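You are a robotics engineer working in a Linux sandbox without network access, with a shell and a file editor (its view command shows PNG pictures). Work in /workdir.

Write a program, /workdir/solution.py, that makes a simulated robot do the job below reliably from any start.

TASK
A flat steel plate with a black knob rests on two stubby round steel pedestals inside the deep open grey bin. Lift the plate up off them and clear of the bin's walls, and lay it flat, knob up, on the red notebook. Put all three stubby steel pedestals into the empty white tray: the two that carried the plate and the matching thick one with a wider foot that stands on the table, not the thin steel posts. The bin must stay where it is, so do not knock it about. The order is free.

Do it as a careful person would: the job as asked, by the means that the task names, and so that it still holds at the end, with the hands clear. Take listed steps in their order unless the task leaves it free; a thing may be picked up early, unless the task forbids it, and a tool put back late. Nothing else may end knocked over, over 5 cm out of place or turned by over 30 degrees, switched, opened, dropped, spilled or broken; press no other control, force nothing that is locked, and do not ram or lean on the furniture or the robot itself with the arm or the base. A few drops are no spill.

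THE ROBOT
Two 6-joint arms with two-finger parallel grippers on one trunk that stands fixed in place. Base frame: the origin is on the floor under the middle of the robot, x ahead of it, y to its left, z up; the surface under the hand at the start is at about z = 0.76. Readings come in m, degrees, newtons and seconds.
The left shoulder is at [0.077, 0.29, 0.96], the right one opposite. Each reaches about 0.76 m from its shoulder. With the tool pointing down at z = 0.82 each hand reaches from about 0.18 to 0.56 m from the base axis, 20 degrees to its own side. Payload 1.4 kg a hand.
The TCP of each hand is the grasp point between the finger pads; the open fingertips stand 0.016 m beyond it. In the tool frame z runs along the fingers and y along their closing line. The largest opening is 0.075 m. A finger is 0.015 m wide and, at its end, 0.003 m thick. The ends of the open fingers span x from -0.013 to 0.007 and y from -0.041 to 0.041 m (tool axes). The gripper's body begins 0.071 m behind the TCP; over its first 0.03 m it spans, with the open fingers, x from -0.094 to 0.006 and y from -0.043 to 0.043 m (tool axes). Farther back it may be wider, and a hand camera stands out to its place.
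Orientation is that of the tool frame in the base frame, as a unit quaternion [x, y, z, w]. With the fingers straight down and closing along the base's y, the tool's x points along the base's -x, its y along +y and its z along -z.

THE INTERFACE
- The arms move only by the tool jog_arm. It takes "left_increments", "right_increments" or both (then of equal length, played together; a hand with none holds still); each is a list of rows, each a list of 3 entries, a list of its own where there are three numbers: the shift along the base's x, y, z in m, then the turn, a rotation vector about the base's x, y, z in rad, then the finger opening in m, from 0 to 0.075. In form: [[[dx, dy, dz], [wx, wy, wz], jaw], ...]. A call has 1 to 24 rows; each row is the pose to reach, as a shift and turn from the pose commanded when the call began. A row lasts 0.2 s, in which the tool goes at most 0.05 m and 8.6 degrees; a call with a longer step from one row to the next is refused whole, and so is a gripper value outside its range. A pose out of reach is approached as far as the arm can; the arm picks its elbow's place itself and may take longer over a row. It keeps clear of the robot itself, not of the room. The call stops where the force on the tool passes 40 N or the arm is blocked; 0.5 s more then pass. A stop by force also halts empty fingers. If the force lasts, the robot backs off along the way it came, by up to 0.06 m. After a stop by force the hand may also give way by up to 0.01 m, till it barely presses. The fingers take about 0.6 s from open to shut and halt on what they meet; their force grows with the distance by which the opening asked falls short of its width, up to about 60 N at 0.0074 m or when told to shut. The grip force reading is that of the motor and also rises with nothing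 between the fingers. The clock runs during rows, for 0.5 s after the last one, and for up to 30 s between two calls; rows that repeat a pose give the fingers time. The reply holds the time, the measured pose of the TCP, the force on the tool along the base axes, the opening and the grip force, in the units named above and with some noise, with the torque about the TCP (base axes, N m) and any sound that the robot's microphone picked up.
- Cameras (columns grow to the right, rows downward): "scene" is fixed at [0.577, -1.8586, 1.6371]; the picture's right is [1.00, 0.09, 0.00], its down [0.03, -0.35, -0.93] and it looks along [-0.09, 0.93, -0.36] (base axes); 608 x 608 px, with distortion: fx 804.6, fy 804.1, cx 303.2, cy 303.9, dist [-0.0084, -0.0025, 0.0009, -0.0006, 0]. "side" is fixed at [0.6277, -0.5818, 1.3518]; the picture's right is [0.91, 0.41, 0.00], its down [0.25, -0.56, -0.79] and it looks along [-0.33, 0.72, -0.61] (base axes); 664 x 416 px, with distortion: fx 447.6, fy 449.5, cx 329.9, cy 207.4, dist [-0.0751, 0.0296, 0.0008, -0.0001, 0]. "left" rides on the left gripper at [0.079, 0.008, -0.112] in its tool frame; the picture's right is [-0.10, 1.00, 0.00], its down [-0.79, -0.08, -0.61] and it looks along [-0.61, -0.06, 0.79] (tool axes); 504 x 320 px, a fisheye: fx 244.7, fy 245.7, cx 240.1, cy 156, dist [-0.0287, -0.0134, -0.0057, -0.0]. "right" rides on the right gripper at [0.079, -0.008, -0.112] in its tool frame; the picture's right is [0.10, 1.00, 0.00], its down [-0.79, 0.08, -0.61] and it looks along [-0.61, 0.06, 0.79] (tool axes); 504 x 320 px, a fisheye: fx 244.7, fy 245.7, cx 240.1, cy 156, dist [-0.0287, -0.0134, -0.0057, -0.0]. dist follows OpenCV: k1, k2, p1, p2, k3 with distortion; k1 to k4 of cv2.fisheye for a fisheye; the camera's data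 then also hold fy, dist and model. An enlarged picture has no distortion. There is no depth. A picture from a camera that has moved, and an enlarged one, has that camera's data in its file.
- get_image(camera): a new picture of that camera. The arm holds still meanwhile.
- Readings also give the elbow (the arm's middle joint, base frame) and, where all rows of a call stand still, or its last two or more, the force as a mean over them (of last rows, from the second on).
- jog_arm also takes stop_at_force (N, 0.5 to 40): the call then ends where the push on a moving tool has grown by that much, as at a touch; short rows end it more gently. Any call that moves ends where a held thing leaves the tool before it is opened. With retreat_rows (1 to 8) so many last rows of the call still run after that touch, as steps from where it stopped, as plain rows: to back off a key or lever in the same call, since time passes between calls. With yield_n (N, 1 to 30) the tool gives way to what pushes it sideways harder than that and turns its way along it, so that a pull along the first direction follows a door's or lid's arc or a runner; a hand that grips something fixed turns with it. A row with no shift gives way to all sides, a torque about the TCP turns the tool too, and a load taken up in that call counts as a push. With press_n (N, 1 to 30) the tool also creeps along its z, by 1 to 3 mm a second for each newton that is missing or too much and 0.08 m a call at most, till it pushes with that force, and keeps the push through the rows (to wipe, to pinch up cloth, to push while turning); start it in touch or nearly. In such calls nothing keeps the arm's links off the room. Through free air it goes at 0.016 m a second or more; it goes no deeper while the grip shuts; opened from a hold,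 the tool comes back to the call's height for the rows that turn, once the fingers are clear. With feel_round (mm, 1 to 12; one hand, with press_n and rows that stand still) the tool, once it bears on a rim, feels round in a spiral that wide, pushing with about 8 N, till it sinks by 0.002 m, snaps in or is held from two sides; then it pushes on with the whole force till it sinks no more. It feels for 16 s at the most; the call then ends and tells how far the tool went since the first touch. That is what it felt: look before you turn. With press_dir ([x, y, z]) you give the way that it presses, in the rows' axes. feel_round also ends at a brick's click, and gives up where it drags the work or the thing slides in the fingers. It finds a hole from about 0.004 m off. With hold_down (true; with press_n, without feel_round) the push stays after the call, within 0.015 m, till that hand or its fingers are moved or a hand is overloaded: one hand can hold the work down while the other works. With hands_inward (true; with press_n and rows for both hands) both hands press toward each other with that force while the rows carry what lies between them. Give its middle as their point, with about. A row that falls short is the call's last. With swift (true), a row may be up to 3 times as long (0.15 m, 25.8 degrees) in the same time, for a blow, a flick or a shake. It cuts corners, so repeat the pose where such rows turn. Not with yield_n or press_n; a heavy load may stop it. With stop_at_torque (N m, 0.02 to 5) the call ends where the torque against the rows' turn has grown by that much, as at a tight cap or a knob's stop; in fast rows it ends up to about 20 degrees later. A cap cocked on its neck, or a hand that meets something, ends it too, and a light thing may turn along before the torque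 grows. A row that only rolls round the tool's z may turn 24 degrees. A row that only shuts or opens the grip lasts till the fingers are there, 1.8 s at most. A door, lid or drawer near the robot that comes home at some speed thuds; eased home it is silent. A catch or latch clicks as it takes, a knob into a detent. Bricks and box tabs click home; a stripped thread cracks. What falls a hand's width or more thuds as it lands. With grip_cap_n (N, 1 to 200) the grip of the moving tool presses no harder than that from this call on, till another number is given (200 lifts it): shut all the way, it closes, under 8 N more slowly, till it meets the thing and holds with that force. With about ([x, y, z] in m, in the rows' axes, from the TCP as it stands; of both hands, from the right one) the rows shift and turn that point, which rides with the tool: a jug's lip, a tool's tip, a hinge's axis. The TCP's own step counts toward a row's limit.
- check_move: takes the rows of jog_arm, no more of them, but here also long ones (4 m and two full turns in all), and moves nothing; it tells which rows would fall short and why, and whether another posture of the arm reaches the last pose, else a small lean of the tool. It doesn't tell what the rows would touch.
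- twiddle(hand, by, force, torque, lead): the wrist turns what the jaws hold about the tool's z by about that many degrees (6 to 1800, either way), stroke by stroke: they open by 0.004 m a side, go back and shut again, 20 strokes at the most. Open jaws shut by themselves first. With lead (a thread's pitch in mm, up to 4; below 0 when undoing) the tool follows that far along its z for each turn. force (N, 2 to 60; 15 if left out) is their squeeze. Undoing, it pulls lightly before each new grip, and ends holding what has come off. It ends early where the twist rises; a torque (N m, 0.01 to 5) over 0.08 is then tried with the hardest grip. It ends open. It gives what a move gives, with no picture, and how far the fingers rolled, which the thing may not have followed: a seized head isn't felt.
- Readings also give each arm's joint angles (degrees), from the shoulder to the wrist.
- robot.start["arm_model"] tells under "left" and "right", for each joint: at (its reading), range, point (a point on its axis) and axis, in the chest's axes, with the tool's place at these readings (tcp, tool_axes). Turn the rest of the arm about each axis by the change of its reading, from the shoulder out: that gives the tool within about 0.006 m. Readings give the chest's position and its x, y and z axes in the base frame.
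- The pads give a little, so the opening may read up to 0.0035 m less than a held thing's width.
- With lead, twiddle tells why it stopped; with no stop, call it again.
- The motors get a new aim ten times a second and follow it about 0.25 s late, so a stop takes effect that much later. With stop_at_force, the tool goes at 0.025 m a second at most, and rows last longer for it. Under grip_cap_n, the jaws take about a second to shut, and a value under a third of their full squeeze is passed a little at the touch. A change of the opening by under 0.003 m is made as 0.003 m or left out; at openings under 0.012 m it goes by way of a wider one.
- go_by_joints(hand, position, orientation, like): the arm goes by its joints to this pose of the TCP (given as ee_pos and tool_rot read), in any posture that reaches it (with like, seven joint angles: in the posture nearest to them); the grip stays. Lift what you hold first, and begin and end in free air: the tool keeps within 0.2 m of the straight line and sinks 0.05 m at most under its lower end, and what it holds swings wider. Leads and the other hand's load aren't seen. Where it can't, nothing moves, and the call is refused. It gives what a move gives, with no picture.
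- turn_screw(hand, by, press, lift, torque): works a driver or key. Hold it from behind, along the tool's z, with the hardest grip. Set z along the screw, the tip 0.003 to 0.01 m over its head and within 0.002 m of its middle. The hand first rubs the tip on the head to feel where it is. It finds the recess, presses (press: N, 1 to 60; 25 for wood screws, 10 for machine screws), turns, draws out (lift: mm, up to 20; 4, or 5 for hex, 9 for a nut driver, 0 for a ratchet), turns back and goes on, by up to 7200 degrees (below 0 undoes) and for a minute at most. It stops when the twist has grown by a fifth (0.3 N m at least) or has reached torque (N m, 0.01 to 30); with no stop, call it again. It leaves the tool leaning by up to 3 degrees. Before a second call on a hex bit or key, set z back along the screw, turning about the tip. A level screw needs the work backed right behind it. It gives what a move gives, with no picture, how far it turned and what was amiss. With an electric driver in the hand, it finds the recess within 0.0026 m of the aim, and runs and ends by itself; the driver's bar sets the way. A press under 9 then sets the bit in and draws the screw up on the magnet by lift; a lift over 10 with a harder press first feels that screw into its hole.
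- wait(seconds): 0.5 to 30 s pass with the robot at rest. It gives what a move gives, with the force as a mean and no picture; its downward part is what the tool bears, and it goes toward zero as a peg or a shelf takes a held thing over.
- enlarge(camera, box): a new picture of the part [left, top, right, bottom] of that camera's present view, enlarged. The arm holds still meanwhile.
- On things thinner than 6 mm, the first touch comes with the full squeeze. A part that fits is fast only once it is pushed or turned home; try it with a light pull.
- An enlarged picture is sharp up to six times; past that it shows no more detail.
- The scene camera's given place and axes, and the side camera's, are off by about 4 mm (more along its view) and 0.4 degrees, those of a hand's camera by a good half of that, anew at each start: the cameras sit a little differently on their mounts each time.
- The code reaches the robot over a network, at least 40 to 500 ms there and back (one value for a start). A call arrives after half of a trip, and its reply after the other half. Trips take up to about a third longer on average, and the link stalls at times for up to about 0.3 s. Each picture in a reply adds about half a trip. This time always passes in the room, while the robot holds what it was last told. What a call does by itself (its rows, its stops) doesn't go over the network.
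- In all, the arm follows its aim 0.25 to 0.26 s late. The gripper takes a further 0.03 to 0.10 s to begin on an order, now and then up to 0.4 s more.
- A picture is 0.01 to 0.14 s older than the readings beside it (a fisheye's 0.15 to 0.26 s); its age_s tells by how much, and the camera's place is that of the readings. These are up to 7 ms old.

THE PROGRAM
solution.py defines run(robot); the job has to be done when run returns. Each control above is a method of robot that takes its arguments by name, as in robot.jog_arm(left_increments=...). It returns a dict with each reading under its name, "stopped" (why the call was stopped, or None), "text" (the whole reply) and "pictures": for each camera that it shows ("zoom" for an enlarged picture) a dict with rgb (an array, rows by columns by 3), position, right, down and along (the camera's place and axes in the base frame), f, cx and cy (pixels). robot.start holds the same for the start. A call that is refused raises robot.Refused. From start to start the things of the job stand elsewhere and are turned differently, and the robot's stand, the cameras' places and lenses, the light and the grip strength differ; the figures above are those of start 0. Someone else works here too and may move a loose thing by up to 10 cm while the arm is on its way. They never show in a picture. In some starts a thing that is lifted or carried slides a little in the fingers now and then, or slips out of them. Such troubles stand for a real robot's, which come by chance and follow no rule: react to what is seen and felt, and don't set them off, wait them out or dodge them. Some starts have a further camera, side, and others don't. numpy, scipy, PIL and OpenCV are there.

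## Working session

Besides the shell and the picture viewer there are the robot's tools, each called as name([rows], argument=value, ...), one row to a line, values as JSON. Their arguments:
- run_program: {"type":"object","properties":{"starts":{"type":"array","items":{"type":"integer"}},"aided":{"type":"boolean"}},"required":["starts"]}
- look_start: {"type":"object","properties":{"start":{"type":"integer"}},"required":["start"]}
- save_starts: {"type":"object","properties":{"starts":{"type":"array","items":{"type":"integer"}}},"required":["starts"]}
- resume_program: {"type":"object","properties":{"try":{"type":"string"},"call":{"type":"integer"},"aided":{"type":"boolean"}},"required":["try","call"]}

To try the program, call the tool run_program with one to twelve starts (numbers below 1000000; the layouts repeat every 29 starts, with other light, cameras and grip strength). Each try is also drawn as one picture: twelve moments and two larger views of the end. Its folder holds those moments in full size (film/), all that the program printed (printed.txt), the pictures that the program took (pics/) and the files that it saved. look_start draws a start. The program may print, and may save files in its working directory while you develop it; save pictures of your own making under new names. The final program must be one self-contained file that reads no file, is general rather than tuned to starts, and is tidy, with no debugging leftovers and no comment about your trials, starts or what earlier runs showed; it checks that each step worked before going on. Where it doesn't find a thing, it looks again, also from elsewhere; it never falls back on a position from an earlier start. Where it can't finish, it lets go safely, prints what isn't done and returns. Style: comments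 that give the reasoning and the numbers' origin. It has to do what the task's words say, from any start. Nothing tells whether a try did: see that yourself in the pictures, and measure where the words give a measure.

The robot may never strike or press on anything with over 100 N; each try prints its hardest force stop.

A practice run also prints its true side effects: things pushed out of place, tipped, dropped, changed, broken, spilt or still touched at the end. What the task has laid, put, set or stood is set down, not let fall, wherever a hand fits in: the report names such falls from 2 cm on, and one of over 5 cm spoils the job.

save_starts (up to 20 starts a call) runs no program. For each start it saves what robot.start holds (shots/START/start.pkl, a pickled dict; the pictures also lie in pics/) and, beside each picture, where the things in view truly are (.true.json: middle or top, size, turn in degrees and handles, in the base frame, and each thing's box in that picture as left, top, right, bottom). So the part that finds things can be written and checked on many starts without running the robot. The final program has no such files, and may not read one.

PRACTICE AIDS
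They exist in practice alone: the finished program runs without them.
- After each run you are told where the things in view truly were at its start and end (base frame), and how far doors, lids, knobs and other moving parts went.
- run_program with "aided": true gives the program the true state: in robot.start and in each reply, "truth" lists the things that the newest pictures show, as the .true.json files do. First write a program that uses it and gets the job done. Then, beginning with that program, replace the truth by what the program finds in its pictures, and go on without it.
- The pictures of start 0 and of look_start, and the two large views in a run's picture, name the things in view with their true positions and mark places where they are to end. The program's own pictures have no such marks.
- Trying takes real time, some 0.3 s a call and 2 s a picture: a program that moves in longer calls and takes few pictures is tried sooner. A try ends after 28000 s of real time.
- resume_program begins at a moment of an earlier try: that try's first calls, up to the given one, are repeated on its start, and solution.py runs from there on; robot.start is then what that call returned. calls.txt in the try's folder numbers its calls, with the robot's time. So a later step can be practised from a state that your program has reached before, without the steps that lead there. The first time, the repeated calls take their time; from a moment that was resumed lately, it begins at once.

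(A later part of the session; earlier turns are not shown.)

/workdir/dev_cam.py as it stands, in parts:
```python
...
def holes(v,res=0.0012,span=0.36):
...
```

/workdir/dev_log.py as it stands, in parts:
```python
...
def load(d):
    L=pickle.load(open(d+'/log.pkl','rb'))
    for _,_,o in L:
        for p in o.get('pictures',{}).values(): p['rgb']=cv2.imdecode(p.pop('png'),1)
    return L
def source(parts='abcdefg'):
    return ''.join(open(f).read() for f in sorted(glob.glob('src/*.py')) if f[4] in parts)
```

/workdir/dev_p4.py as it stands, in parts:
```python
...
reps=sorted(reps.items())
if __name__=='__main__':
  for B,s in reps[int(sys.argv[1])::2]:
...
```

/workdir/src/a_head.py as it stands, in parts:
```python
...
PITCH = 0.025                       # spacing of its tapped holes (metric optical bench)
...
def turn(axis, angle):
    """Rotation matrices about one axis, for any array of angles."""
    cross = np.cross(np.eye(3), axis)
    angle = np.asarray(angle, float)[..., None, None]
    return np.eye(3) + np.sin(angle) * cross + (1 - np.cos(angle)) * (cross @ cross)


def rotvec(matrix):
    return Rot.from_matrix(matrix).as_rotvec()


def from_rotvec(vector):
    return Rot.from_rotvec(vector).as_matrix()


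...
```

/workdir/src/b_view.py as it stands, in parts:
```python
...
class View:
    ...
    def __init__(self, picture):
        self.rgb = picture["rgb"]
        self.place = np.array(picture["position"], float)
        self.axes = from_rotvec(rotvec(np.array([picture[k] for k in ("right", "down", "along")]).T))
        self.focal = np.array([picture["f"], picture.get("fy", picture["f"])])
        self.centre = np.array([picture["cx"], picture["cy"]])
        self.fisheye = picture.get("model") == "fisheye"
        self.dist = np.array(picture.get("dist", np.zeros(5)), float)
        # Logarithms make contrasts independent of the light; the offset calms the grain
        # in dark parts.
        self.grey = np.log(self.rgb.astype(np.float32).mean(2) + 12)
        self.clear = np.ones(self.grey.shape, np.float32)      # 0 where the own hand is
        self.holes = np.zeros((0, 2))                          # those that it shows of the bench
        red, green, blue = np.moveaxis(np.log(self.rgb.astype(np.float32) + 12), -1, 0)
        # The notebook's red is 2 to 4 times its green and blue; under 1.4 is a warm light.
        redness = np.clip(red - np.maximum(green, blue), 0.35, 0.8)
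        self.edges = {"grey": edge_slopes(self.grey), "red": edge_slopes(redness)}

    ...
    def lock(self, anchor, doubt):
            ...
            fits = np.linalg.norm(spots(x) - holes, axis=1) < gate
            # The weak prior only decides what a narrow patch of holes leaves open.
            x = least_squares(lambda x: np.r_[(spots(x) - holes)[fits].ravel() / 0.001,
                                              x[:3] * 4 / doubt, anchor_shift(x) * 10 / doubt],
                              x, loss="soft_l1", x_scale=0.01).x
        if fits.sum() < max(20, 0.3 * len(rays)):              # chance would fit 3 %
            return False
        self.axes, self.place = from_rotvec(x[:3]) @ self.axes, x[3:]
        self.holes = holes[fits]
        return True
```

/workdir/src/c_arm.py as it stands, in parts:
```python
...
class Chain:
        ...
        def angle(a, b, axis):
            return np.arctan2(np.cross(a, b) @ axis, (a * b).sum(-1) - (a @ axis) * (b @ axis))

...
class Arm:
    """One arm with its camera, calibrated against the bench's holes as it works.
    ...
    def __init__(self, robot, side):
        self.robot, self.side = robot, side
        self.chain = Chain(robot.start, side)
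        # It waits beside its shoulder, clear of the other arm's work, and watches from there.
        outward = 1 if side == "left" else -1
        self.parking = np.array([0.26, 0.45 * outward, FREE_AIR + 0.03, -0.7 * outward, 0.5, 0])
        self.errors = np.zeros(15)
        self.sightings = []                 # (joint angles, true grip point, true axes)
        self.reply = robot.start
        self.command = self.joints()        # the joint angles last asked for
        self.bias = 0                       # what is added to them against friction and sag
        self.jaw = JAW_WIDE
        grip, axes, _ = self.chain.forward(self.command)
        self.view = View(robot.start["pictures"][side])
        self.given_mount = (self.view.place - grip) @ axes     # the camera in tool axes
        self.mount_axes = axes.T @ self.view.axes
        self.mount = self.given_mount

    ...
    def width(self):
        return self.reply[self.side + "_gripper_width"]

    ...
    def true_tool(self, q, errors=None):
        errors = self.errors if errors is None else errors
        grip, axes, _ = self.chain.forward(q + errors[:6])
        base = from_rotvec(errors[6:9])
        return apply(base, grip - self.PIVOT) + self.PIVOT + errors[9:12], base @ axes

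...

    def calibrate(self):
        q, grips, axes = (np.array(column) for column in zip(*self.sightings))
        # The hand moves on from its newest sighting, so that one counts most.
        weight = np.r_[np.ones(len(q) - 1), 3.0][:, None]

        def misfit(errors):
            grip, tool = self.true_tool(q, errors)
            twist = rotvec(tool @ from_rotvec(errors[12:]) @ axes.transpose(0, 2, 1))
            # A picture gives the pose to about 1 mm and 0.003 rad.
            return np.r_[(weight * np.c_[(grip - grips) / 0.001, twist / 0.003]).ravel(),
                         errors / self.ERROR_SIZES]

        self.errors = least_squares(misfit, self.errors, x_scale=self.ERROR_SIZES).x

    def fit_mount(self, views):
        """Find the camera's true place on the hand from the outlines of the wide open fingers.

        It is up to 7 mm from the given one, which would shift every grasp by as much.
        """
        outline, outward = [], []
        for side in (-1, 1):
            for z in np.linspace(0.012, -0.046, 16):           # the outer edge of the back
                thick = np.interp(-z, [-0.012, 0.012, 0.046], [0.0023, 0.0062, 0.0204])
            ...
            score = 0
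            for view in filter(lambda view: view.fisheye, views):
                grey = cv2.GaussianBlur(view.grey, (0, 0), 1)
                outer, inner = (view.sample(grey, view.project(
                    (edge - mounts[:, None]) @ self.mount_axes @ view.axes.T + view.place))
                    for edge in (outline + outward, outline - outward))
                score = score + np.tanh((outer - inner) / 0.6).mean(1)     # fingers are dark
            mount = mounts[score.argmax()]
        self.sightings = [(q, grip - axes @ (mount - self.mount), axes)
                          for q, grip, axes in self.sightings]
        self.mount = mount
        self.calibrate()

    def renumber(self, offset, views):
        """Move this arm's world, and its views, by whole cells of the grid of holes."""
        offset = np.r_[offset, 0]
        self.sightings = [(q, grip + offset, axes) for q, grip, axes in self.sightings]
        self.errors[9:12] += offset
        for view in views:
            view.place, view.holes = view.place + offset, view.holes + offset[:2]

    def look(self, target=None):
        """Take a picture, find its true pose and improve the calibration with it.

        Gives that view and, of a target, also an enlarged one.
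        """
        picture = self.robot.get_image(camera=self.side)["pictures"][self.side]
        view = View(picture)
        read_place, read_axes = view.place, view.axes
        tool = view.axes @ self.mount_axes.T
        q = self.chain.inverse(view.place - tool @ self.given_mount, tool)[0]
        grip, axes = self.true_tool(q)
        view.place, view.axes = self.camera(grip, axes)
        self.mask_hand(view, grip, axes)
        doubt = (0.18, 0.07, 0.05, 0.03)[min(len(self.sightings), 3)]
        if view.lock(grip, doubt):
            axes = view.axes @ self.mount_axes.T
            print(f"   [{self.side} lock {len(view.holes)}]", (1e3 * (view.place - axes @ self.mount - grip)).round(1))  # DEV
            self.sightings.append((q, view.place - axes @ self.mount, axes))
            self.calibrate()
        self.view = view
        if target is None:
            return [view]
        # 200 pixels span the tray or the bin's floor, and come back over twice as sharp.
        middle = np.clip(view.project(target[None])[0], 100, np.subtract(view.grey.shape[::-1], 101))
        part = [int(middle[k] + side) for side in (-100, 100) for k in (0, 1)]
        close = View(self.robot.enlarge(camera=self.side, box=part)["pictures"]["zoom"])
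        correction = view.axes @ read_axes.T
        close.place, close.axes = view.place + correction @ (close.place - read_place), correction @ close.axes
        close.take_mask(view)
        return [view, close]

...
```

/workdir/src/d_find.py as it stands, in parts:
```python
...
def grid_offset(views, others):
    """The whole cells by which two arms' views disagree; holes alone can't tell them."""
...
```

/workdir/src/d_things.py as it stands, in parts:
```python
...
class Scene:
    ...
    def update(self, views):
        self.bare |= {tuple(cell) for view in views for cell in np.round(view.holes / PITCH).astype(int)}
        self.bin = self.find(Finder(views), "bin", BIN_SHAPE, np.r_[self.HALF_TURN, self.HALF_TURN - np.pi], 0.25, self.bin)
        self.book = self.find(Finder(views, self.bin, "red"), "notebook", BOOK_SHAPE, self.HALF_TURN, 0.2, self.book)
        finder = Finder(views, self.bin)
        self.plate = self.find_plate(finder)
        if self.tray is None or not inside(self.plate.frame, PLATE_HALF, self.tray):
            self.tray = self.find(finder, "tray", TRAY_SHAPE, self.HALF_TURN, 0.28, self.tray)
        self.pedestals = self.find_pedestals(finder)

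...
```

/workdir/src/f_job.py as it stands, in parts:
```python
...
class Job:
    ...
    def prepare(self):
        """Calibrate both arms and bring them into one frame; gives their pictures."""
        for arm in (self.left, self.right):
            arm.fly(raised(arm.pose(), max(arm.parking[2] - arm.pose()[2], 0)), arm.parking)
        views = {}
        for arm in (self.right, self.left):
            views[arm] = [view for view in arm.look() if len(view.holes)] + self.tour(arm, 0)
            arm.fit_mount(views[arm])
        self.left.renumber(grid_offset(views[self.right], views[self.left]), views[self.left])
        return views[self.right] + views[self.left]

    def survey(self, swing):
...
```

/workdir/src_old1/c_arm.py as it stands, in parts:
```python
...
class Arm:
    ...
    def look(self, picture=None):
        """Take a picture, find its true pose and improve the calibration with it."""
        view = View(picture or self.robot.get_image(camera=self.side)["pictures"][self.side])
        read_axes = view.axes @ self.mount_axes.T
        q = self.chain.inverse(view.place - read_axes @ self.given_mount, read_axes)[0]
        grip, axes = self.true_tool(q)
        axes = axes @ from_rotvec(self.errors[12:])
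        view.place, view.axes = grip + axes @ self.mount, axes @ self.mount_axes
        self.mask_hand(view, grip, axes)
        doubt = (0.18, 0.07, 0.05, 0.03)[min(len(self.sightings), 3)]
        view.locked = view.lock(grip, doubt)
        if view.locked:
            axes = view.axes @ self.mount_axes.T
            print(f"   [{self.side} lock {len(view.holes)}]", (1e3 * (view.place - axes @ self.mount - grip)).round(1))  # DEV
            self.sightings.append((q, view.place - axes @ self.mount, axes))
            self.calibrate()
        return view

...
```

```bash
cd /workdir; cat runs/010_start3/notes.txt | grep -v "creep\|     down" | cut -c1-200
```

```text
   [right lock 136] [-8.4  7.2 -3.4]
   [right lock 93] [-15.6  -8.6  -4.6]
   [right lock 101] [15.3 -6.5 -2.6]
   [right lock 53] [-0.3 -1.2 -0.8]
   [left lock 129] [-3.8  0.7 -3.6]
   [left lock 168] [ 1.8  8.8 -0.8]
   [left lock 74] [-1.7 -1.4 -0.7]
   [left lock 180] [ 1.  -0.1 -0.2]
offset scores [378. 303. 290. 239.]
   bin 0.37 [ 0.4868 -0.1628  0.76   -0.0006]
   notebook 0.44 [0.3973 0.259  0.76   0.2009]
   plate 0.52 0.43 [ 0.4871 -0.1665  0.802   0.0001 -0.0046  0.0012]
   tray 0.45 [ 0.4741  0.0377  0.76   -0.0004]
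   Pedestal 0.37 [0.3299 0.0338 0.7612 0.     0.     0.    ]
   Pedestal 0.19 [ 0.5835 -0.3002  0.7672  0.      0.      0.    ]
   Pedestal 0.17 [0.2694 0.4534 0.7612 0.     0.     0.    ]
   Pedestal 0.1 [ 0.5393 -0.0703  0.7622  0.      0.      0.    ]
   Pedestal 0.08 [ 0.5041 -0.2949  0.761   0.      0.      0.    ]
   Pedestal 0.04 [ 0.4842 -0.2655  0.7634  0.      0.      0.    ]
   Pedestal 0.02 [ 0.5794 -0.0369  0.7668  0.      0.      0.    ]
   Pedestal 0.01 [0.5284 0.0766 0.7571 0.     0.     0.    ]
   choice plate [(1.38, 0.16), (1.07, 0.25)]
   choice plate [(1.37, 0.16), (0.19, 0.04)]
40s CARRY right Plate [ 0.487 -0.167  0.824 95.007 24.002 -0.   ] [ 0.474  0.038  0.8    5.    24.002  0.   ] 0.04
   [right lock 20] [ 8.6 -4.2  2. ]
   hover 6 0.5 [-1. -1.]
   grip 0.0229 49.8 [-1.7 -0.9 -1.2  2.2 -4.9  8.6]
   across 0.0229 [ -1.6  -0.8  -3.5   8.2 -22.2  -2.6]
     open [ 1.6  0.5 -3.  -1.9  5.6  7.2] [-4.6, -4.6, -0.2] 0.0397
   [right lock 100] [9.2 6.1 1.7]
   [right lock 101] [ 0.2  0.5 -0.3]
   [right lock 57] [ 0.3  0.3 -1.1]
   [left lock 158] [0.6 0.9 0.2]
   [left lock 66] [-0.4 -0.5 -0.4]
   [left lock 171] [ 1.  -0.9 -0. ]
   bin 0.39 [ 0.487  -0.1629  0.76   -0.0028]
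   notebook 0.29 [0.3968 0.2593 0.76   0.1979]
   plate 0.24 0.17 [ 0.4838 -0.1898  0.8019  0.0058  0.0595 -0.0382]
   plate 0.26 0.22 [ 0.4817 -0.1875  0.7799 -0.0181  0.114   0.042 ]
   plate 0.22 0.04 [ 0.4799 -0.1384  0.7694 -0.0019 -0.0026  0.0177]
   plate 0.37 0.4 [0.4524 0.0411 0.7806 1.4871 0.0162 0.0103]
   Pedestal 0.38 [ 0.487  -0.1619  0.7644  0.      0.      0.    ]
   Pedestal 0.37 [ 0.487  -0.2118  0.7641  0.      0.      0.    ]
   Pedestal 0.28 [0.3303 0.0328 0.7599 0.     0.     0.    ]
   Pedestal 0.19 [ 0.2869 -0.1809  0.7624  0.      0.      0.    ]
   Pedestal 0.19 [ 0.2642 -0.2185  0.7589  0.      0.      0.    ]
   Pedestal 0.16 [ 0.2868 -0.3531  0.7612  0.      0.      0.    ]
   Pedestal 0.14 [ 0.287  -0.3151  0.7568  0.      0.      0.    ]
   Pedestal 0.11 [0.2888 0.4379 0.7643 0.     0.     0.    ]
   Pedestal 0.05 [ 0.5816 -0.0363  0.7658  0.      0.      0.    ]
   choice plate [(0.11, 0.03), (0.58, 0.12)]
144s CARRY left Plate [ 0.452  0.041  0.803 35.003  4.    -0.   ] [  0.397   0.259   0.795 -40.003   4.      0.   ] 0.03
   [left lock 58] [-1.3  2.1 -1.2]
   hover 6 0.34 [-1. -1.]
   grip 0.0229 50.0 [ 0.4 -0.8 -0.5  4.7 -3.1 -2.9]
   across 0.0229 [ 3.2  0.7  4.4 -1.8  4.4  8.5]
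     open [-0.1 -0.3  1.2 -3.7  2.6  1.7] [-2.1, 0.3, 1.5] 0.0399
   [left lock 159] [-0.1 -0.3  0.8]
   [left lock 72] [-0.5 -0.3 -0.2]
   [left lock 175] [ 0.9 -1.2  0. ]
   [right lock 100] [7.  0.8 1.4]
   [right lock 110] [-0.1  0.2 -0.1]
   [right lock 55] [ 0.6  0.  -0.8]
   bin 0.39 [ 0.4871 -0.1623  0.76    0.0004]
   notebook 0.28 [0.397  0.2594 0.76   0.1987]
   plate 0.25 0.18 [ 0.4836 -0.1871  0.8015 -0.0053  0.1321 -0.0547]
   plate 0.36 0.37 [0.3998 0.2557 0.7711 0.1499 0.0065 0.0131]
   tray 0.37 [0.4743 0.0377 0.76   0.0017]
   Pedestal 0.39 [ 0.4872 -0.2119  0.7638  0.      0.      0.    ]
   Pedestal 0.39 [ 0.4872 -0.1616  0.7634  0.      0.      0.    ]
   Pedestal 0.29 [0.3303 0.0331 0.7605 0.     0.     0.    ]
   Pedestal 0.19 [ 0.2863 -0.1726  0.7676  0.      0.      0.    ]
   Pedestal 0.17 [ 0.286  -0.3201  0.7596  0.      0.      0.    ]
   Pedestal 0.13 [ 0.3223 -0.2206  0.7638  0.      0.      0.    ]
   Pedestal 0.04 [ 0.5815 -0.0361  0.7658  0.      0.      0.    ]
   choice pedestal [(4.69, 1.93), (0.14, 0.03)]
247s CARRY right Pedestal [ 0.487 -0.162  0.791 90.007 20.001 -0.   ] [ 0.474  0.038  0.792 30.002 20.001  0.   ] 0.03
   hover 6 0.49 [-4.  2.]
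   grip 0.0241 49.8 [-0.1  0.3 -0.3  1.1 -2.2 -2.3]
   across 0.0239 [ -2.2  -1.5  -0.8   7.3 -15.    1.4]
     open [ 1.9  1.9  0.9 -0.3  5.3  4.7] [-1.1, -0.5, 0.3] 0.0397
   [right lock 101] [ 5.4  0.6 -0.4]
   [right lock 105] [-0.4  0.6  0.4]
   [right lock 55] [ 0.1  0.  -1. ]
   [left lock 171] [0.4 0.8 0.5]
   [left lock 70] [-0.3 -0.5 -0.1]
   [left lock 175] [ 0.6 -0.8 -0.3]
   bin 0.39 [ 0.4872 -0.1622  0.76   -0.0026]
   notebook 0.28 [0.397  0.2594 0.76   0.1998]
   plate 0.21 0.01 [ 0.485  -0.1889  0.8033  0.002   0.0018  0.0201]
   plate 0.36 0.4 [0.3995 0.2563 0.7707 0.1453 0.0135 0.0111]
   tray 0.37 [ 0.4744  0.0377  0.76   -0.0004]
   Pedestal 0.37 [ 0.4872 -0.2118  0.764   0.      0.      0.    ]
   Pedestal 0.32 [0.4542 0.0374 0.7644 0.     0.     0.    ]
   Pedestal 0.25 [0.3305 0.0342 0.7629 0.     0.     0.    ]
   Pedestal 0.19 [ 0.323  -0.2024  0.7596  0.      0.      0.    ]
   Pedestal 0.17 [ 0.2861 -0.32    0.7609  0.      0.      0.    ]
   Pedestal 0.16 [0.4799 0.0385 0.7635 0.     0.     0.    ]
   Pedestal 0.13 [0.2925 0.442  0.7614 0.     0.     0.    ]
   Pedestal 0.04 [ 0.5882 -0.0382  0.7598  0.      0.      0.    ]
   FallenPedestal 0.19 [ 0.3098 -0.3476  0.7853  0.      0.0253  1.4244]
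   FallenPedestal 0.17 [ 0.4203 -0.2495  0.7734  0.     -0.1075  1.7328]
   FallenPedestal 0.13 [ 0.4148 -0.0571  0.7865  0.     -0.4189  1.6665]
   FallenPedestal 0.12 [ 0.5275  0.0925  0.7756  0.      1.806  -0.0581]
   FallenPedestal 0.12 [ 0.434  -0.0649  0.7667  0.      1.4249 -0.0229]
   FallenPedestal 0.11 [ 0.4171 -0.0712  0.7722  0.     -0.331   1.8004]
   FallenPedestal 0.08 [0.5618 0.0931 0.7752 0.     1.8057 0.2324]
   choice pedestal [(3.44, 1.06), (0.31, 0.05)]
345s CARRY right Pedestal [ 0.487 -0.212  0.792 90.007 28.002 -0.   ] [ 0.518  0.028  0.792  5.    28.002  0.   ] 0.05
   [right lock 23] [ 4.2 -2.5  1. ]
   hover 6 0.43 [ 1. -1.]
   grip 0.0241 50.3 [1.  0.4 0.6 2.9 0.7 0.1]
   across 0.0239 [ -2.8   0.1   0.2  12.1 -14.7   3.9]
     open [ 3.3  2.9  0.2 -1.7 10.9  9.2] [2.6, 2.6, 1.2] 0.0399
   [right lock 105] [4.  1.1 0.3]
   [right lock 105] [0.  0.3 0.2]
   [right lock 57] [ 0.1  0.3 -1.5]
   [left lock 171] [0.1 0.7 0.5]
   [left lock 79] [ 0.1 -0.2 -0.2]
   [left lock 172] [ 0.4 -0.9 -0.3]
   bin 0.4 [ 0.4871 -0.1622  0.76   -0.0025]
   notebook 0.27 [0.3971 0.2596 0.76   0.2019]
   plate 0.21 0.0 [ 0.4848 -0.1864  0.801   0.0094  0.0691  0.0372]
   plate 0.36 0.39 [0.3999 0.2558 0.771  0.1504 0.0052 0.0098]
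   tray 0.35 [0.4744 0.0379 0.76   0.0016]
   Pedestal 0.3 [0.4542 0.0379 0.7654 0.     0.     0.    ]
   Pedestal 0.29 [0.3303 0.0331 0.7606 0.     0.     0.    ]
   Pedestal 0.28 [0.495  0.031  0.7666 0.     0.     0.    ]
   Pedestal 0.19 [ 0.2862 -0.1785  0.7665  0.      0.      0.    ]
   Pedestal 0.18 [ 0.26   -0.2411  0.7654  0.      0.      0.    ]
   Pedestal 0.12 [ 0.5836 -0.0163  0.7604  0.      0.      0.    ]
   Pedestal 0.03 [ 0.587  -0.0372  0.761   0.      0.      0.    ]
   choice pedestal [(1.8, 0.7), (2.07, 0.82)]
451s Trouble: there is no safe way to go on
   [right lock 71] [3.7 0.  0.4]
   [right lock 101] [-0.4  0.2  0.1]
   [right lock 49] [ 0.9 -0.3 -1. ]
   [left lock 145] [0.2 0.6 0.8]
   [left lock 118] [-0.4 -1.1 -0. ]
   [left lock 179] [-0.1 -0.3  0. ]
   bin 0.42 [ 0.4865 -0.1632  0.76   -0.0027]
   notebook 0.3 [0.3972 0.2588 0.76   0.2081]
   plate 0.16 0.02 [ 0.4776 -0.1859  0.797   0.007   0.035  -0.0635]
   plate 0.41 0.46 [ 0.4004  0.256   0.771   0.1485  0.0034 -0.001 ]
   tray 0.38 [0.4736 0.0384 0.76   0.0002]
   Pedestal 0.3 [0.454  0.0378 0.7652 0.     0.     0.    ]
   Pedestal 0.29 [0.3307 0.034  0.7621 0.     0.     0.    ]
   Pedestal 0.23 [0.4955 0.0305 0.7649 0.     0.     0.    ]
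   Pedestal 0.18 [0.3546 0.0338 0.7612 0.     0.     0.    ]
   Pedestal 0.17 [0.2822 0.1691 0.7632 0.     0.     0.    ]
   Pedestal 0.16 [0.2834 0.2864 0.7597 0.     0.     0.    ]
   Pedestal 0.13 [0.2821 0.1449 0.7634 0.     0.     0.    ]
   Pedestal 0.1 [ 0.5846 -0.0157  0.76    0.      0.      0.    ]
   FallenPedestal 0.21 [ 0.4364 -0.2656  0.7766  0.     -1.3783  0.0205]
   FallenPedestal 0.19 [ 0.3083 -0.2857  0.7815  0.      0.2112  1.3666]
   FallenPedestal 0.17 [ 0.5876 -0.0428  0.7848  0.     -1.6126  0.1532]
   FallenPedestal 0.15 [ 0.5394  0.0028  0.7788  0.     -0.0775 -1.9244]
   FallenPedestal 0.14 [ 0.4172 -0.0497  0.782   0.     -0.0112  1.5409]
   FallenPedestal 0.12 [ 0.4149 -0.0708  0.7723  0.     -0.2209  1.7939]
   FallenPedestal 0.11 [ 0.4319 -0.0637  0.7722  0.      1.671   0.0227]
   FallenPedestal 0.09 [0.4105 0.0929 0.7775 0.     1.7188 0.0626]
   choice pedestal [(0.2, 0.05), (0.26, 0.05)]
504s CARRY left Pedestal [  0.331   0.034   0.79  -45.003  20.001  -0.   ] [ 0.518  0.048  0.792  0.    20.001  0.   ] 0.05
   [left lock 86] [-1.   1.1  0.7]
   hover 6 0.49 [-2.  1.]
   grip 0.0241 50.1 [-0.4  0.2 -0.2  3.   4.6  2. ]
   across 0.0241 [ -0.3  -4.5  11.9 -14.   22.8 -15.4]
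     open [ -4.5   2.2   6.   -1.2 -18.2   9.2] [5.8, -1.9, -1.1] 0.0401
   [left lock 168] [ 0.2  1.  -0.6]
   [left lock 78] [-1.1 -0.6 -0.3]
   [left lock 178] [ 0.6 -0.7  0.1]
   [right lock 107] [3.3 0.7 0.9]
   [right lock 109] [-0.5  0.7  0.3]
   [right lock 60] [ 0.2  0.4 -0.2]
   bin 0.39 [ 0.4872 -0.1623  0.76   -0.0024]
   notebook 0.28 [0.3971 0.2594 0.76   0.1976]
   plate 0.2 -0.0 [ 0.4853 -0.1888  0.8032 -0.0033 -0.0021  0.039 ]
   plate 0.35 0.37 [0.3995 0.2554 0.7719 0.1532 0.0103 0.0107]
   tray 0.36 [0.4746 0.0376 0.76   0.0004]
   Pedestal 0.31 [0.5123 0.053  0.7661 0.     0.     0.    ]
   Pedestal 0.31 [0.4543 0.0375 0.7647 0.     0.     0.    ]
   Pedestal 0.28 [0.4875 0.0227 0.7658 0.     0.     0.    ]
   Pedestal 0.17 [ 0.2876 -0.3158  0.7577  0.      0.      0.    ]
   Pedestal 0.07 [0.2629 0.4464 0.7633 0.     0.     0.    ]
   Pedestal 0.05 [ 0.5889 -0.0391  0.7591  0.      0.      0.    ]
Done.
```

View /workdir/runs/010_start3/film.png

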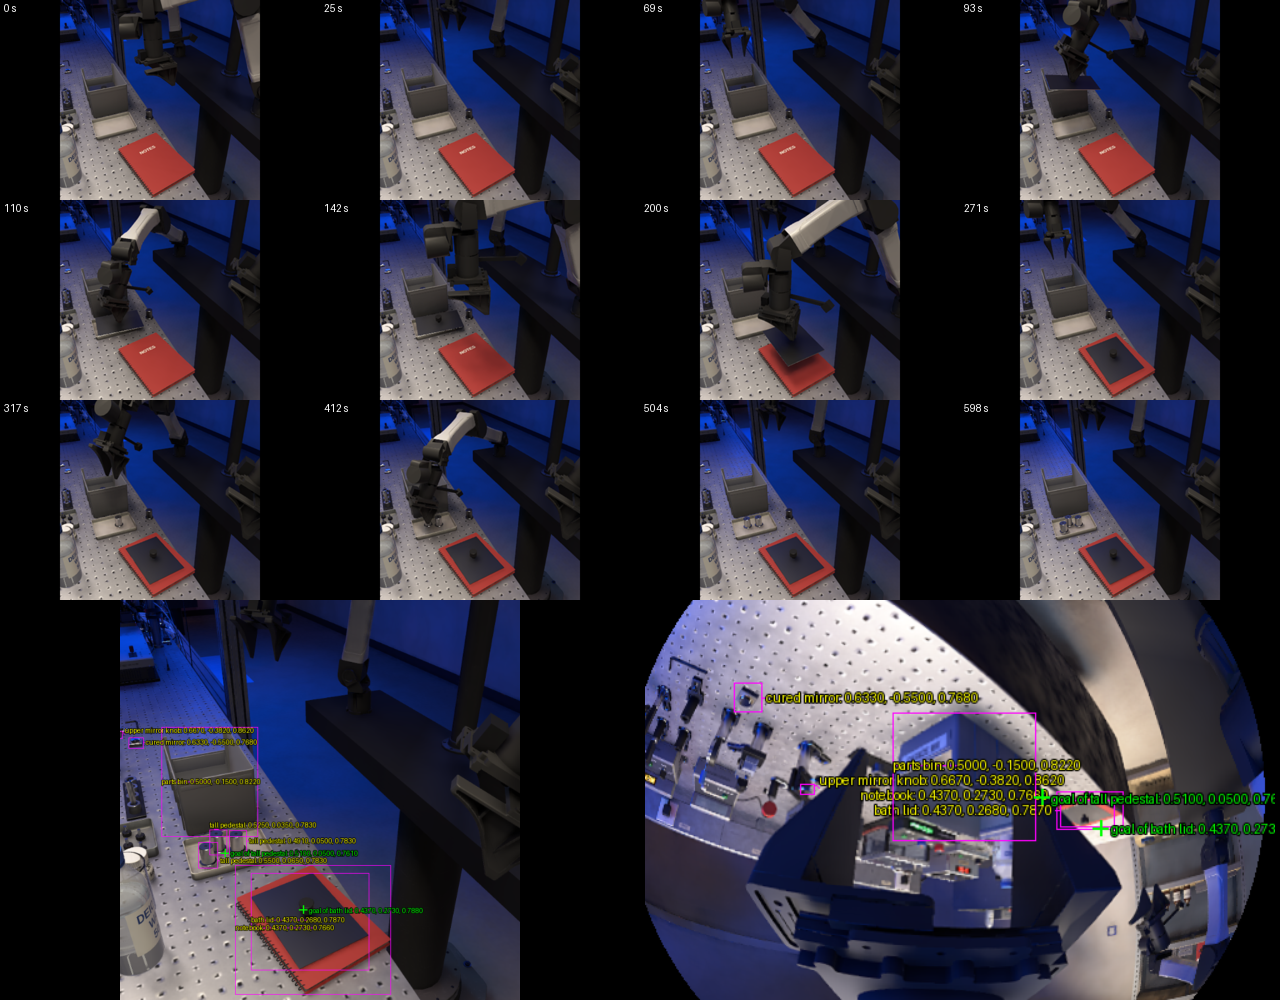

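```bash
cd /workdir; cat runs/010_start0/notes.txt | grep -v "creep\|     down" | grep -v "Pedestal -\?0.[01]" | cut -c1-200; cat dev_log.py dev_cache.py dev_c.py; ls runs
```

```text
   [right lock 172] [  1.8 -17.2   5.6]
   [right lock 115] [-5.8  8.7 -2.3]
   [right lock 99] [ 0.3 -0.3  1.6]
   [right lock 53] [ 1.  -1.8 -0.5]
   [left lock 130] [  8.  -13.2  -2.2]
   [left lock 143] [-0.8  0.8  1.2]
   [left lock 85] [-1.1 -2.5  0. ]
   [left lock 172] [ 0.8  0.3 -0.9]
offset scores [465. 407. 319. 250.]
   bin 0.48 [ 0.512  -0.1625  0.76   -0.0066]
   notebook 0.4 [0.4699 0.2256 0.76   3.0192]
   plate 0.54 0.48 [ 0.5118 -0.1667  0.8023 -0.004  -0.0046 -0.0039]
   tray 0.49 [ 0.5238  0.0375  0.76   -0.0007]
   Pedestal 0.51 [ 0.3809 -0.0269  0.7603  0.      0.      0.    ]
   choice plate [(1.38, 0.37), (1.01, 0.24)]
   choice plate [(1.42, 0.37), (0.24, 0.03)]
38s CARRY right Plate [ 0.512 -0.167  0.824 95.007 32.002 -0.   ] [ 0.524  0.037  0.8    5.    32.002  0.   ] 0.03
   hover 6 0.54 [0. 1.]
   grip 0.023 60.4 [ 0.2  0.2 -2.9 -2.7  1.7  4.7]
   across 0.023 [-2.9  0.3  9.1 14.4  0.9 12.1]
     open [ 4.6  4.3 -1.9 -1.3 23.3 16.7] [0.6, 0.3, 1.2] 0.0398
   [right lock 92] [ 1.2 -1.3 -0.4]
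   [right lock 98] [0.4 0.7 0.3]
   [right lock 64] [-0.4  0.5 -0.1]
   [left lock 146] [-0.3  1.5  0. ]
   [left lock 69] [-1.6 -4.  -0.8]
   [left lock 175] [ 0.2  1.3 -0.2]
   bin 0.45 [ 0.5123 -0.1624  0.76   -0.0048]
   notebook 0.37 [0.4727 0.2251 0.76   3.0157]
   plate 0.23 0.13 [ 0.5063 -0.1846  0.8036  0.0123 -0.0288  0.0289]
   plate 0.55 0.57 [0.5284 0.0352 0.7785 1.5641 0.0111 0.0006]
   Pedestal 0.46 [ 0.381  -0.0273  0.7599  0.      0.      0.    ]
   Pedestal 0.45 [ 0.5122 -0.2116  0.7639  0.      0.      0.    ]
   Pedestal 0.43 [ 0.5122 -0.1616  0.7641  0.      0.      0.    ]
   choice plate [(0.17, 0.03), (0.94, 0.28)]
148s CARRY left Plate [ 0.528  0.035  0.8   90.007 -4.    -0.   ] [ 0.473  0.225  0.795 -5.    -4.     0.   ] 0.03
   [left lock 58] [-1.4  3.  -1. ]
   hover 6 0.34 [-1.  0.]
   grip 0.023 60.3 [-0.4  0.6 -3.6 -1.2  1.5  1.6]
   across 0.023 [ 2.7 -2.5  3.4  2.2 16.2 -6. ]
     open [ 0.9  1.1 -3.1 -0.2  2.1  1.9] [0.7, -0.6, 1.9] 0.04
   [left lock 155] [0.  0.7 0.9]
   [left lock 73] [-1.7 -1.3 -1.6]
   [left lock 174] [ 1.  -0.3  0.5]
   [right lock 101] [ 0.4 -0.4 -0.1]
   [right lock 108] [ 0.   0.8 -0. ]
   [right lock 61] [-0.3  0.3  0.2]
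   bin 0.47 [ 0.5123 -0.1623  0.76   -0.0012]
   notebook 0.36 [0.472  0.2255 0.76   3.022 ]
   plate 0.24 0.14 [ 0.5062 -0.1847  0.8041  0.0123  0.0644  0.0662]
   plate 0.53 0.52 [ 0.4766  0.2235  0.7741  3.037  -0.0127  0.0077]
   tray 0.47 [0.524  0.0378 0.76   0.0003]
   Pedestal 0.46 [ 0.381  -0.0273  0.76    0.      0.      0.    ]
   Pedestal 0.43 [ 0.5121 -0.1614  0.7637  0.      0.      0.    ]
   Pedestal 0.41 [ 0.512  -0.2116  0.7641  0.      0.      0.    ]
   choice pedestal [(4.11, 1.65), (0.22, 0.03)]
240s CARRY right Pedestal [ 0.512 -0.161  0.792 90.007 28.002 -0.   ] [ 0.524  0.038  0.792 20.001 28.002  0.   ] 0.03
   hover 6 0.35 [0. 1.]
   grip 0.0239 60.0 [-0.7  0.9 -1.2  3.6  1.9  3.4]
   across 0.0239 [ -4.7   0.2  -3.2  14.9 -17.3   4. ]
     open [ 3.1  3.4  0.4  1.  18.7  9.6] [2.4, 1.3, 0.8] 0.04
   [right lock 96] [ 0.4 -0.4 -0.6]
   [right lock 106] [-0.2  0.4  0.1]
   [right lock 64] [-0.4  0.  -0.1]
   [left lock 160] [0.1 1.6 0.7]
   [left lock 71] [-0.4 -1.7  0. ]
   [left lock 175] [ 0.8 -0.  -0.1]
   bin 0.46 [ 0.5122 -0.1624  0.76   -0.0009]
   notebook 0.37 [0.4724 0.2253 0.76   3.0231]
   plate 0.2 0.09 [ 0.5058 -0.1719  0.7991  0.0092  0.0054 -0.0194]
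   plate 0.54 0.52 [ 0.4766  0.2235  0.774   3.0379 -0.0128  0.0039]
   tray 0.47 [ 0.524   0.0376  0.76   -0.0033]
   Pedestal 0.46 [0.5256 0.039  0.7653 0.     0.     0.    ]
   Pedestal 0.46 [ 0.3807 -0.0272  0.7603  0.      0.      0.    ]
   Pedestal 0.42 [ 0.5119 -0.2117  0.7643  0.      0.      0.    ]
   choice pedestal [(2.54, 0.57), (0.28, 0.07)]
344s CARRY right Pedestal [ 0.512 -0.212  0.792 90.007 20.001 -0.   ] [ 0.48   0.028  0.792 10.001 20.001  0.   ] 0.07
   [right lock 21] [ 7.4  2.  -7.5]
   hover 6 0.41 [ 8. -4.]
   grip 0.0242 60.2 [ 0.2 -0.4 -0.1  0.6  0.1 -6.8]
   across 0.0242 [-6.2  0.1  5.8 10.8 -9.7  8.6]
     open [ 2.4  1.5  2.5 -3.   7.9 10.1] [0.6, 1.2, 0.4] 0.04
   [right lock 104] [-1.6 -1.5 -0.2]
   [right lock 99] [ 0.  -0.   0.7]
   [right lock 64] [-0.1  0.4  0.7]
   [left lock 155] [0.6 1.5 0.4]
   [left lock 61] [1.9 0.2 2.5]
   [left lock 171] [ 0.3 -0.7 -1.1]
   bin 0.45 [ 0.5124 -0.1633  0.76   -0.0005]
   notebook 0.37 [0.4726 0.2254 0.76   3.0242]
   plate 0.21 0.02 [ 0.5062 -0.1847  0.8021  0.0041  0.0403  0.0143]
   plate 0.52 0.51 [ 0.477   0.2238  0.7735  3.0389 -0.0118  0.0026]
   tray 0.45 [0.524  0.0377 0.76   0.    ]
   Pedestal 0.46 [ 0.3806 -0.0271  0.7607  0.      0.      0.    ]
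   Pedestal 0.43 [0.5263 0.039  0.7655 0.     0.     0.    ]
   Pedestal 0.4 [0.4837 0.0244 0.765  0.     0.     0.    ]
   choice pedestal [(0.43, 0.11), (0.56, 0.12)]
440s CARRY left Pedestal [  0.381  -0.027   0.789 -20.001  32.002  -0.   ] [ 0.568  0.038  0.792  0.    32.002  0.   ] 0.11
   [left lock 71] [-1.   2.3  0.8]
   hover 6 0.47 [-1.  0.]
   grip 0.0242 59.4 [-0.5  1.1 -1.3  0.4 -2.3 -1. ]
   across 0.0242 [ -0.4  -4.6  13.1 -15.   20.1 -11. ]
     open [ 4.3 -1.4  1.1  2.7 14.4 -7.8] [1.1, -0.8, 0.4] 0.04
   [left lock 147] [-0.2  1.1 -0.5]
   [left lock 78] [-1.  -1.  -1.1]
   [left lock 178] [ 0.8 -0.5  0.3]
   [right lock 106] [-0.6 -0.6  0.1]
   [right lock 103] [0.4 0.4 0.7]
   [right lock 63] [-0.2  0.2  0.3]
   bin 0.46 [ 0.5124 -0.1632  0.76   -0.0028]
   notebook 0.37 [0.4721 0.2252 0.76   3.019 ]
   plate 0.21 0.02 [ 0.5057 -0.1862  0.8007 -0.0082 -0.0236 -0.0178]
   plate 0.53 0.53 [ 0.4768  0.2235  0.7737  3.0371 -0.0135  0.0063]
   tray 0.45 [ 0.5247  0.0376  0.76   -0.0008]
   Pedestal 0.42 [0.4836 0.0244 0.7652 0.     0.     0.    ]
   Pedestal 0.4 [0.5256 0.0391 0.7656 0.     0.     0.    ]
   Pedestal 0.34 [0.5721 0.037  0.7657 0.     0.     0.    ]
Done.
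import pickle,cv2,numpy as np,glob
def load(d):
    L=pickle.load(open(d+'/log.pkl','rb'))
    for _,_,o in L:
        for p in o.get('pictures',{}).values(): p['rgb']=cv2.imdecode(p.pop('png'),1)
    return L
def source(parts='abcdefg'):
    return ''.join(open(f).read() for f in sorted(glob.glob('src/*.py')) if f[4] in parts)
"""replay logs -> cache/<run>.pkl: list of groups (kind, [(picture, place, axes, clear, locked, side, call)], truth in my frame)"""
import sys,os,builtins
from dev_log import *
exec(source('abcd'))
print=lambda *a:None
os.makedirs('cache',exist_ok=True)
def things(o): return [t for t in o.get('truth',[]) if 'centre' in t and t['name'] in('bath lid','tall pedestal','notebook','drying tray','parts bin')]
for d in sys.argv[1:]:
    L=load(d)
    class Rb: start=L[0][2]
    arms={s:Arm(Rb,s) for s in ('left','right')};V={'left':[],'right':[]};seq=[];first=True
    for i,(n,k,o) in enumerate(L[1:],1):
        if 'left_ee_pos' in o:
            for a in arms.values(): a.reply=o
        if n=='get_image' and k['camera'] in arms:
            c=k['camera'];a=arms[c];p=o['pictures'][c];v=a.look(p);v.side=c;v.call=i;v.pic=p;v.truth=things(o);v.wide=a.width()>.07;v.jaw=a.width();seq.append(v)
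            if first:
                V[c].append(v)
                if len(V[c])==4: a.fit_mount([v for v in V[c] if v.locked])
                if len(V['left'])==4:
                    first=False;arms['left'].renumber(grid_offset(V['right'],V['left']),V['left'])
    if not seq: continue
    T0={}
    for t in things(L[0][2])+[t for v in seq[:8] for t in v.truth]: T0.setdefault(t['name'],t)
    (s,f),=search(seq[:8],plate_shape(.802),T0['bath lid']['centre'],(.06,.06),np.zeros(1))
    off=(np.round((f[:2]-T0['bath lid']['centre'][:2]-.0125)/.025)*.025+.0125)
    groups=[]
    for v in seq:
        v.place[:2]-=off;v.holes=v.holes-off
        if groups and v.wide and groups[-1][-1].wide and len(groups[-1])<(8 if len(groups)==1 else 6): groups[-1].append(v)
        else: groups.append([v])
    out=[]
    for g in groups:
        T={'peds':[]}
        for v in g:
            for t in v.truth:
                if t['name']=='tall pedestal':
                    if not any(np.allclose(t['centre'],u['centre'],atol=.004) for u in T['peds']): T['peds'].append(t)
                else: T[t['name']]=t
        for k in ('parts bin','drying tray','notebook'): T0[k]=T.setdefault(k,T0.get(k))
        out.append(('survey' if g[0].wide else 'hover',[dict(pic={**v.pic,'rgb':cv2.imencode('.png',v.rgb)[1]},place=v.place,axes=v.axes,clear=cv2.imencode('.png',(v.clear*255).astype(np.uint8))[1],locked=v.locked,side=v.side,call=v.call,holes=v.holes,jaw=v.jaw) for v in g],T))
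    pickle.dump(out,open('cache/'+os.path.basename(d)+'.pkl','wb'));builtins.print(d,off,[(k[0],len(g)) for k,g,_ in out],flush=True)
import sys,os,time,builtins
from dev_log import *
from dev_mont import mont
exec(open('src/a_head.py').read()+open('src/b_view.py').read()+open('src/c_arm.py').read()+open('src/d_find.py').read()+open('src/d_things.py').read())
np.set_printoptions(precision=3,suppress=True,linewidth=220)
def groups(name,kind=None):
    for gi,(k,g,T) in enumerate(pickle.load(open(name,'rb'))):
        if kind and k!=kind: continue
        V=[]
        for d in g:
            v=View({**d['pic'],'rgb':cv2.imdecode(d['pic']['rgb'],1)});v.place,v.axes,v.locked,v.side,v.call,v.holes=d['place'],d['axes'],d['locked'],d['side'],d['call'],d['holes']
            v.clear=cv2.imdecode(d['clear'],0).astype(np.float32)/255;V.append(v)
        yield gi,V,T
fr=lambda t,z=.76:np.r_[t['centre'][:2],z,np.radians(t['yaw']),0,0]
import glob
NAMES=sorted(glob.glob('cache/*.pkl'))
003_start1
004_start1
004_start18
005_start3
005_start5
006_start12
006_start22
007_start3
008_start3
009_start0
009_start1
009_start2
009_start4
009_start5
009_start6
009_start7
009_start8
010_start0
010_start3
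```

```bash
cd /workdir; python3 - <<'E'
import re
p='src/c_arm.py';s=open(p).read()
s=s.replace('''        self.sightings = []                 # (joint angles, true grip point, true axes)
''','''        self.sightings = []                 # (joint angles, true place and axes of the camera)
        self.cells_known = False
''')
a=s.index('    def calibrate(self):');b=s.index('    def fit_mount(self, views):')
s=s[:a]+'''    def misfit(self, errors):
        """How far the tool is from where each picture puts it: shift and turn."""
        q, places, axes = (np.array(column) for column in zip(*self.sightings))
        seen = axes @ self.mount_axes.T
        grip, tool = self.true_tool(q, errors)
        return np.c_[grip - (places - seen @ self.mount),
                     rotvec(tool @ from_rotvec(errors[12:]) @ seen.swapaxes(1, 2))]

    def calibrate(self):
        # A picture gives the pose to about 1 mm and 0.003 rad.  The hand moves on from its
        # newest one, so that counts most.
        weights = np.outer([1] * (len(self.sightings) - 1) + [3],
                           [self.cells_known / 0.001] * 2 + [1 / 0.001] + [1 / 0.003] * 3)
        self.errors = least_squares(lambda errors: np.r_[(weights * self.misfit(errors)).ravel(), errors / self.ERROR_SIZES],
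                                    self.errors, x_scale=self.ERROR_SIZES).x

    def count_cells(self):
        """Put the first pictures in the right cells of the grid, which holes alone can't tell.

        Their heights and orientations calibrate the arm well enough for that.
        """
        self.calibrate()
        gaps = self.misfit(self.errors)[:, :2] / PITCH
        common = np.angle(np.exp(2j * np.pi * gaps).sum(0)) / (2 * np.pi)
        print("   cells", (gaps - common).round(2).tolist())  # DEV
        for (_, place, _), cells in zip(self.sightings, np.round(gaps - common)):
            place[:2] += PITCH * cells                         # in place, so that the views follow
        self.cells_known = True
        self.calibrate()

    def renumber(self, offset):
        """Move this arm's world, with its views, by whole cells."""
        self.errors[9:11] += offset
        for _, place, _ in self.sightings:
            place[:2] += offset

'''+s[b:]
a=s.index('        self.sightings = [(q, grip - axes @ (mount - self.mount), axes)');b=s.index('    def look(self, target=None):')
s=s[:a]+'''        self.mount = mount

'''+s[b:]
s=s.replace('''            axes = view.axes @ self.mount_axes.T
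            print(f"   [{self.side} lock {len(view.holes)}]", (1e3 * (view.place - axes @ self.mount - grip)).round(1))  # DEV
            self.sightings.append((q, view.place - axes @ self.mount, axes))
''','''            self.sightings.append((q, view.place, view.axes))
            print(f"   [{self.side} lock {len(view.holes)}]", (-1e3 * self.misfit(self.errors)[-1]).round(1))  # DEV
''')
s=s.replace('''        read_place, read_axes = view.place, view.axes
''','''        read_axes = view.axes
''')
s=s.replace('''        correction = view.axes @ read_axes.T
        close.place, close.axes = view.place + correction @ (close.place - read_place), correction @ close.axes
''','''        close.place, close.axes = view.place, view.axes @ read_axes.T @ close.axes
''')
open(p,'w').write(s)
p='src/b_view.py';s=open(p).read()
s=s.replace("# those that it shows of the bench","# the bench's, from below the camera")
s=s.replace("self.holes = holes[fits]","self.holes = holes[fits] - self.place[:2]")
open(p,'w').write(s)
p='src/d_things.py';s=open(p).read()
s=s.replace("self.bare |= {tuple(cell) for view in views for cell in np.round(view.holes / PITCH).astype(int)}","for view in views:\n            self.bare |= set(map(tuple, np.round((view.holes + view.place[:2]) / PITCH).astype(int)))")
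open(p,'w').write(s)
p='src/f_job.py';s=open(p).read()
s=s.replace('''            arm.fit_mount(views[arm])
        self.left.renumber(grid_offset(views[self.right], views[self.left]), views[self.left])
''','''            arm.fit_mount(views[arm])
            arm.count_cells()
        self.left.renumber(grid_offset(views[self.right], views[self.left]))
''')
open(p,'w').write(s)
E
cat > dev_rep.py <<'E'
"""replay the pictures of a log through Arm.look"""
import sys,os,builtins,time
from dev_log import *
exec(source('abcd'))
np.set_printoptions(precision=3,suppress=True,linewidth=220)
class Fake:
    def __init__(s,L): s.L=L;s.start=L[0][2];s.i=0
    def get_image(s,camera): return s.L[s.i][2]
    def enlarge(s,camera,box): return s.L[s.i+1][2]
def replay(d,stop=None):
    """yields (call index, arm, views) for each look; the first 8 come once they are in one frame"""
    L=load(d);R=Fake(L);arms={s:Arm(R,s) for s in ('left','right')};V={'left':[],'right':[]};N={'left':0,'right':0};held=[]
    for i,(n,k,o) in enumerate(L[1:],1):
        if 'left_ee_pos' in o:
            for a in arms.values(): a.reply=o
        if n=='get_image' and k['camera'] in arms:
            c=k['camera'];a=arms[c];R.i=i
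            z=i+1<len(L) and L[i+1][0]=='enlarge'
            vs=a.look(np.array([.5,0,.76]) if z else None)
            for v in vs: v.side,v.call,v.jaw,v.truth=c,i,a.width(),o.get('truth',[])
            if held is None: yield i,a,vs;continue
            N[c]+=1;held.append((i,a,vs));V[c]+=vs if len(vs[0].holes) else []
            if N[c]==4: a.fit_mount(V[c]);a.count_cells()
            if N['left']==4 and N['right']==4:
                arms['left'].renumber(grid_offset(V['right'],V['left']))
                yield from held
                held=None
                if stop: return
if __name__=='__main__':
    for d in sys.argv[2:]:
        print(d)
        for _ in replay(d,int(sys.argv[1])): pass
E
export OMP_NUM_THREADS=1 OPENBLAS_NUM_THREADS=1; (python3 dev_rep.py 1 runs/008* runs/009_start[0124] > /tmp/a.txt 2>&1 &) ; python3 dev_rep.py 1 runs/009_start[5678] runs/010* > /tmp/b.txt 2>&1; sleep 3; cat /tmp/a.txt /tmp/b.txt | grep -v lock
```

```text
runs/008_start3
   cells [[0.03, -0.18], [-0.12, 0.08], [0.02, 0.03], [0.07, -0.97]]
   cells [[-0.11, -0.99], [0.05, -0.03], [0.09, -0.04], [-0.03, -0.93]]
offset scores [510. 415. 265. 237.]
runs/009_start0
   cells [[-0.05, 0.97], [-0.02, 1.08], [0.02, -0.01], [0.05, -0.04]]
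   cells [[-1.07, 0.97], [-0.95, 0.96], [0.05, 0.03], [-0.03, 0.04]]
offset scores [579. 484. 347. 317.]
runs/009_start1
   cells [[0.08, 1.05], [-0.04, 0.9], [1.01, 0.96], [0.96, 0.08]]
   cells [[-0.07, 0.9], [0.07, 0.98], [0.03, 0.06], [-0.02, 0.06]]
offset scores [614. 469. 352. 300.]
runs/009_start2
runs/009_start4
   cells [[-0.89, -0.04], [-1.13, -0.96], [0.0, -0.99], [0.01, -1.0]]
   cells [[-0.98, -0.05], [-0.01, 0.97], [0.01, 0.04], [-0.01, 0.04]]
offset scores [610. 397. 278. 274.]
runs/009_start5
   cells [[-0.91, -0.92], [-0.06, -0.02], [-0.04, -0.03], [0.01, -0.02]]
   cells [[-0.12, -1.06], [-0.93, -0.05], [0.1, 0.05], [-0.06, 0.06]]
offset scores [633. 416. 336. 301.]
runs/009_start6
   cells [[-0.86, 0.96], [-0.05, -0.95], [-0.11, 0.32], [-0.54, -0.21]]
   cells [[-0.08, -0.08], [0.06, 1.0], [0.08, 1.02], [-0.05, 0.06]]
offset scores [509. 329. 292. 254.]
runs/009_start7
   cells [[-0.02, 0.98], [-0.03, 0.04], [0.01, -0.02], [0.04, -0.01]]
   cells [[-0.02, -0.05], [0.01, -0.03], [0.01, 0.06], [-0.0, 0.02]]
offset scores [683. 535. 396. 388.]
runs/009_start8
   cells [[-0.85, 0.03], [-1.1, 0.95], [-0.0, -0.0], [-1.03, 0.02]]
   cells [[0.01, -0.04], [-0.0, 0.97], [1.02, 0.05], [-0.03, 1.02]]
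offset scores [679. 584. 446. 437.]
runs/010_start0
   cells [[-0.03, 1.01], [0.01, 1.05], [-0.0, -0.0], [0.02, -0.05]]
   cells [[-1.04, 0.97], [-0.97, 0.96], [0.05, 0.04], [-0.03, 0.04]]
offset scores [464. 371. 286. 237.]
runs/010_start3
   cells [[0.06, -0.11], [0.91, -0.96], [0.01, 0.04], [0.03, 0.02]]
   cells [[-0.1, -1.03], [0.05, -0.02], [0.08, -1.0], [-0.03, -0.94]]
offset scores [473. 344. 219. 207.]
```

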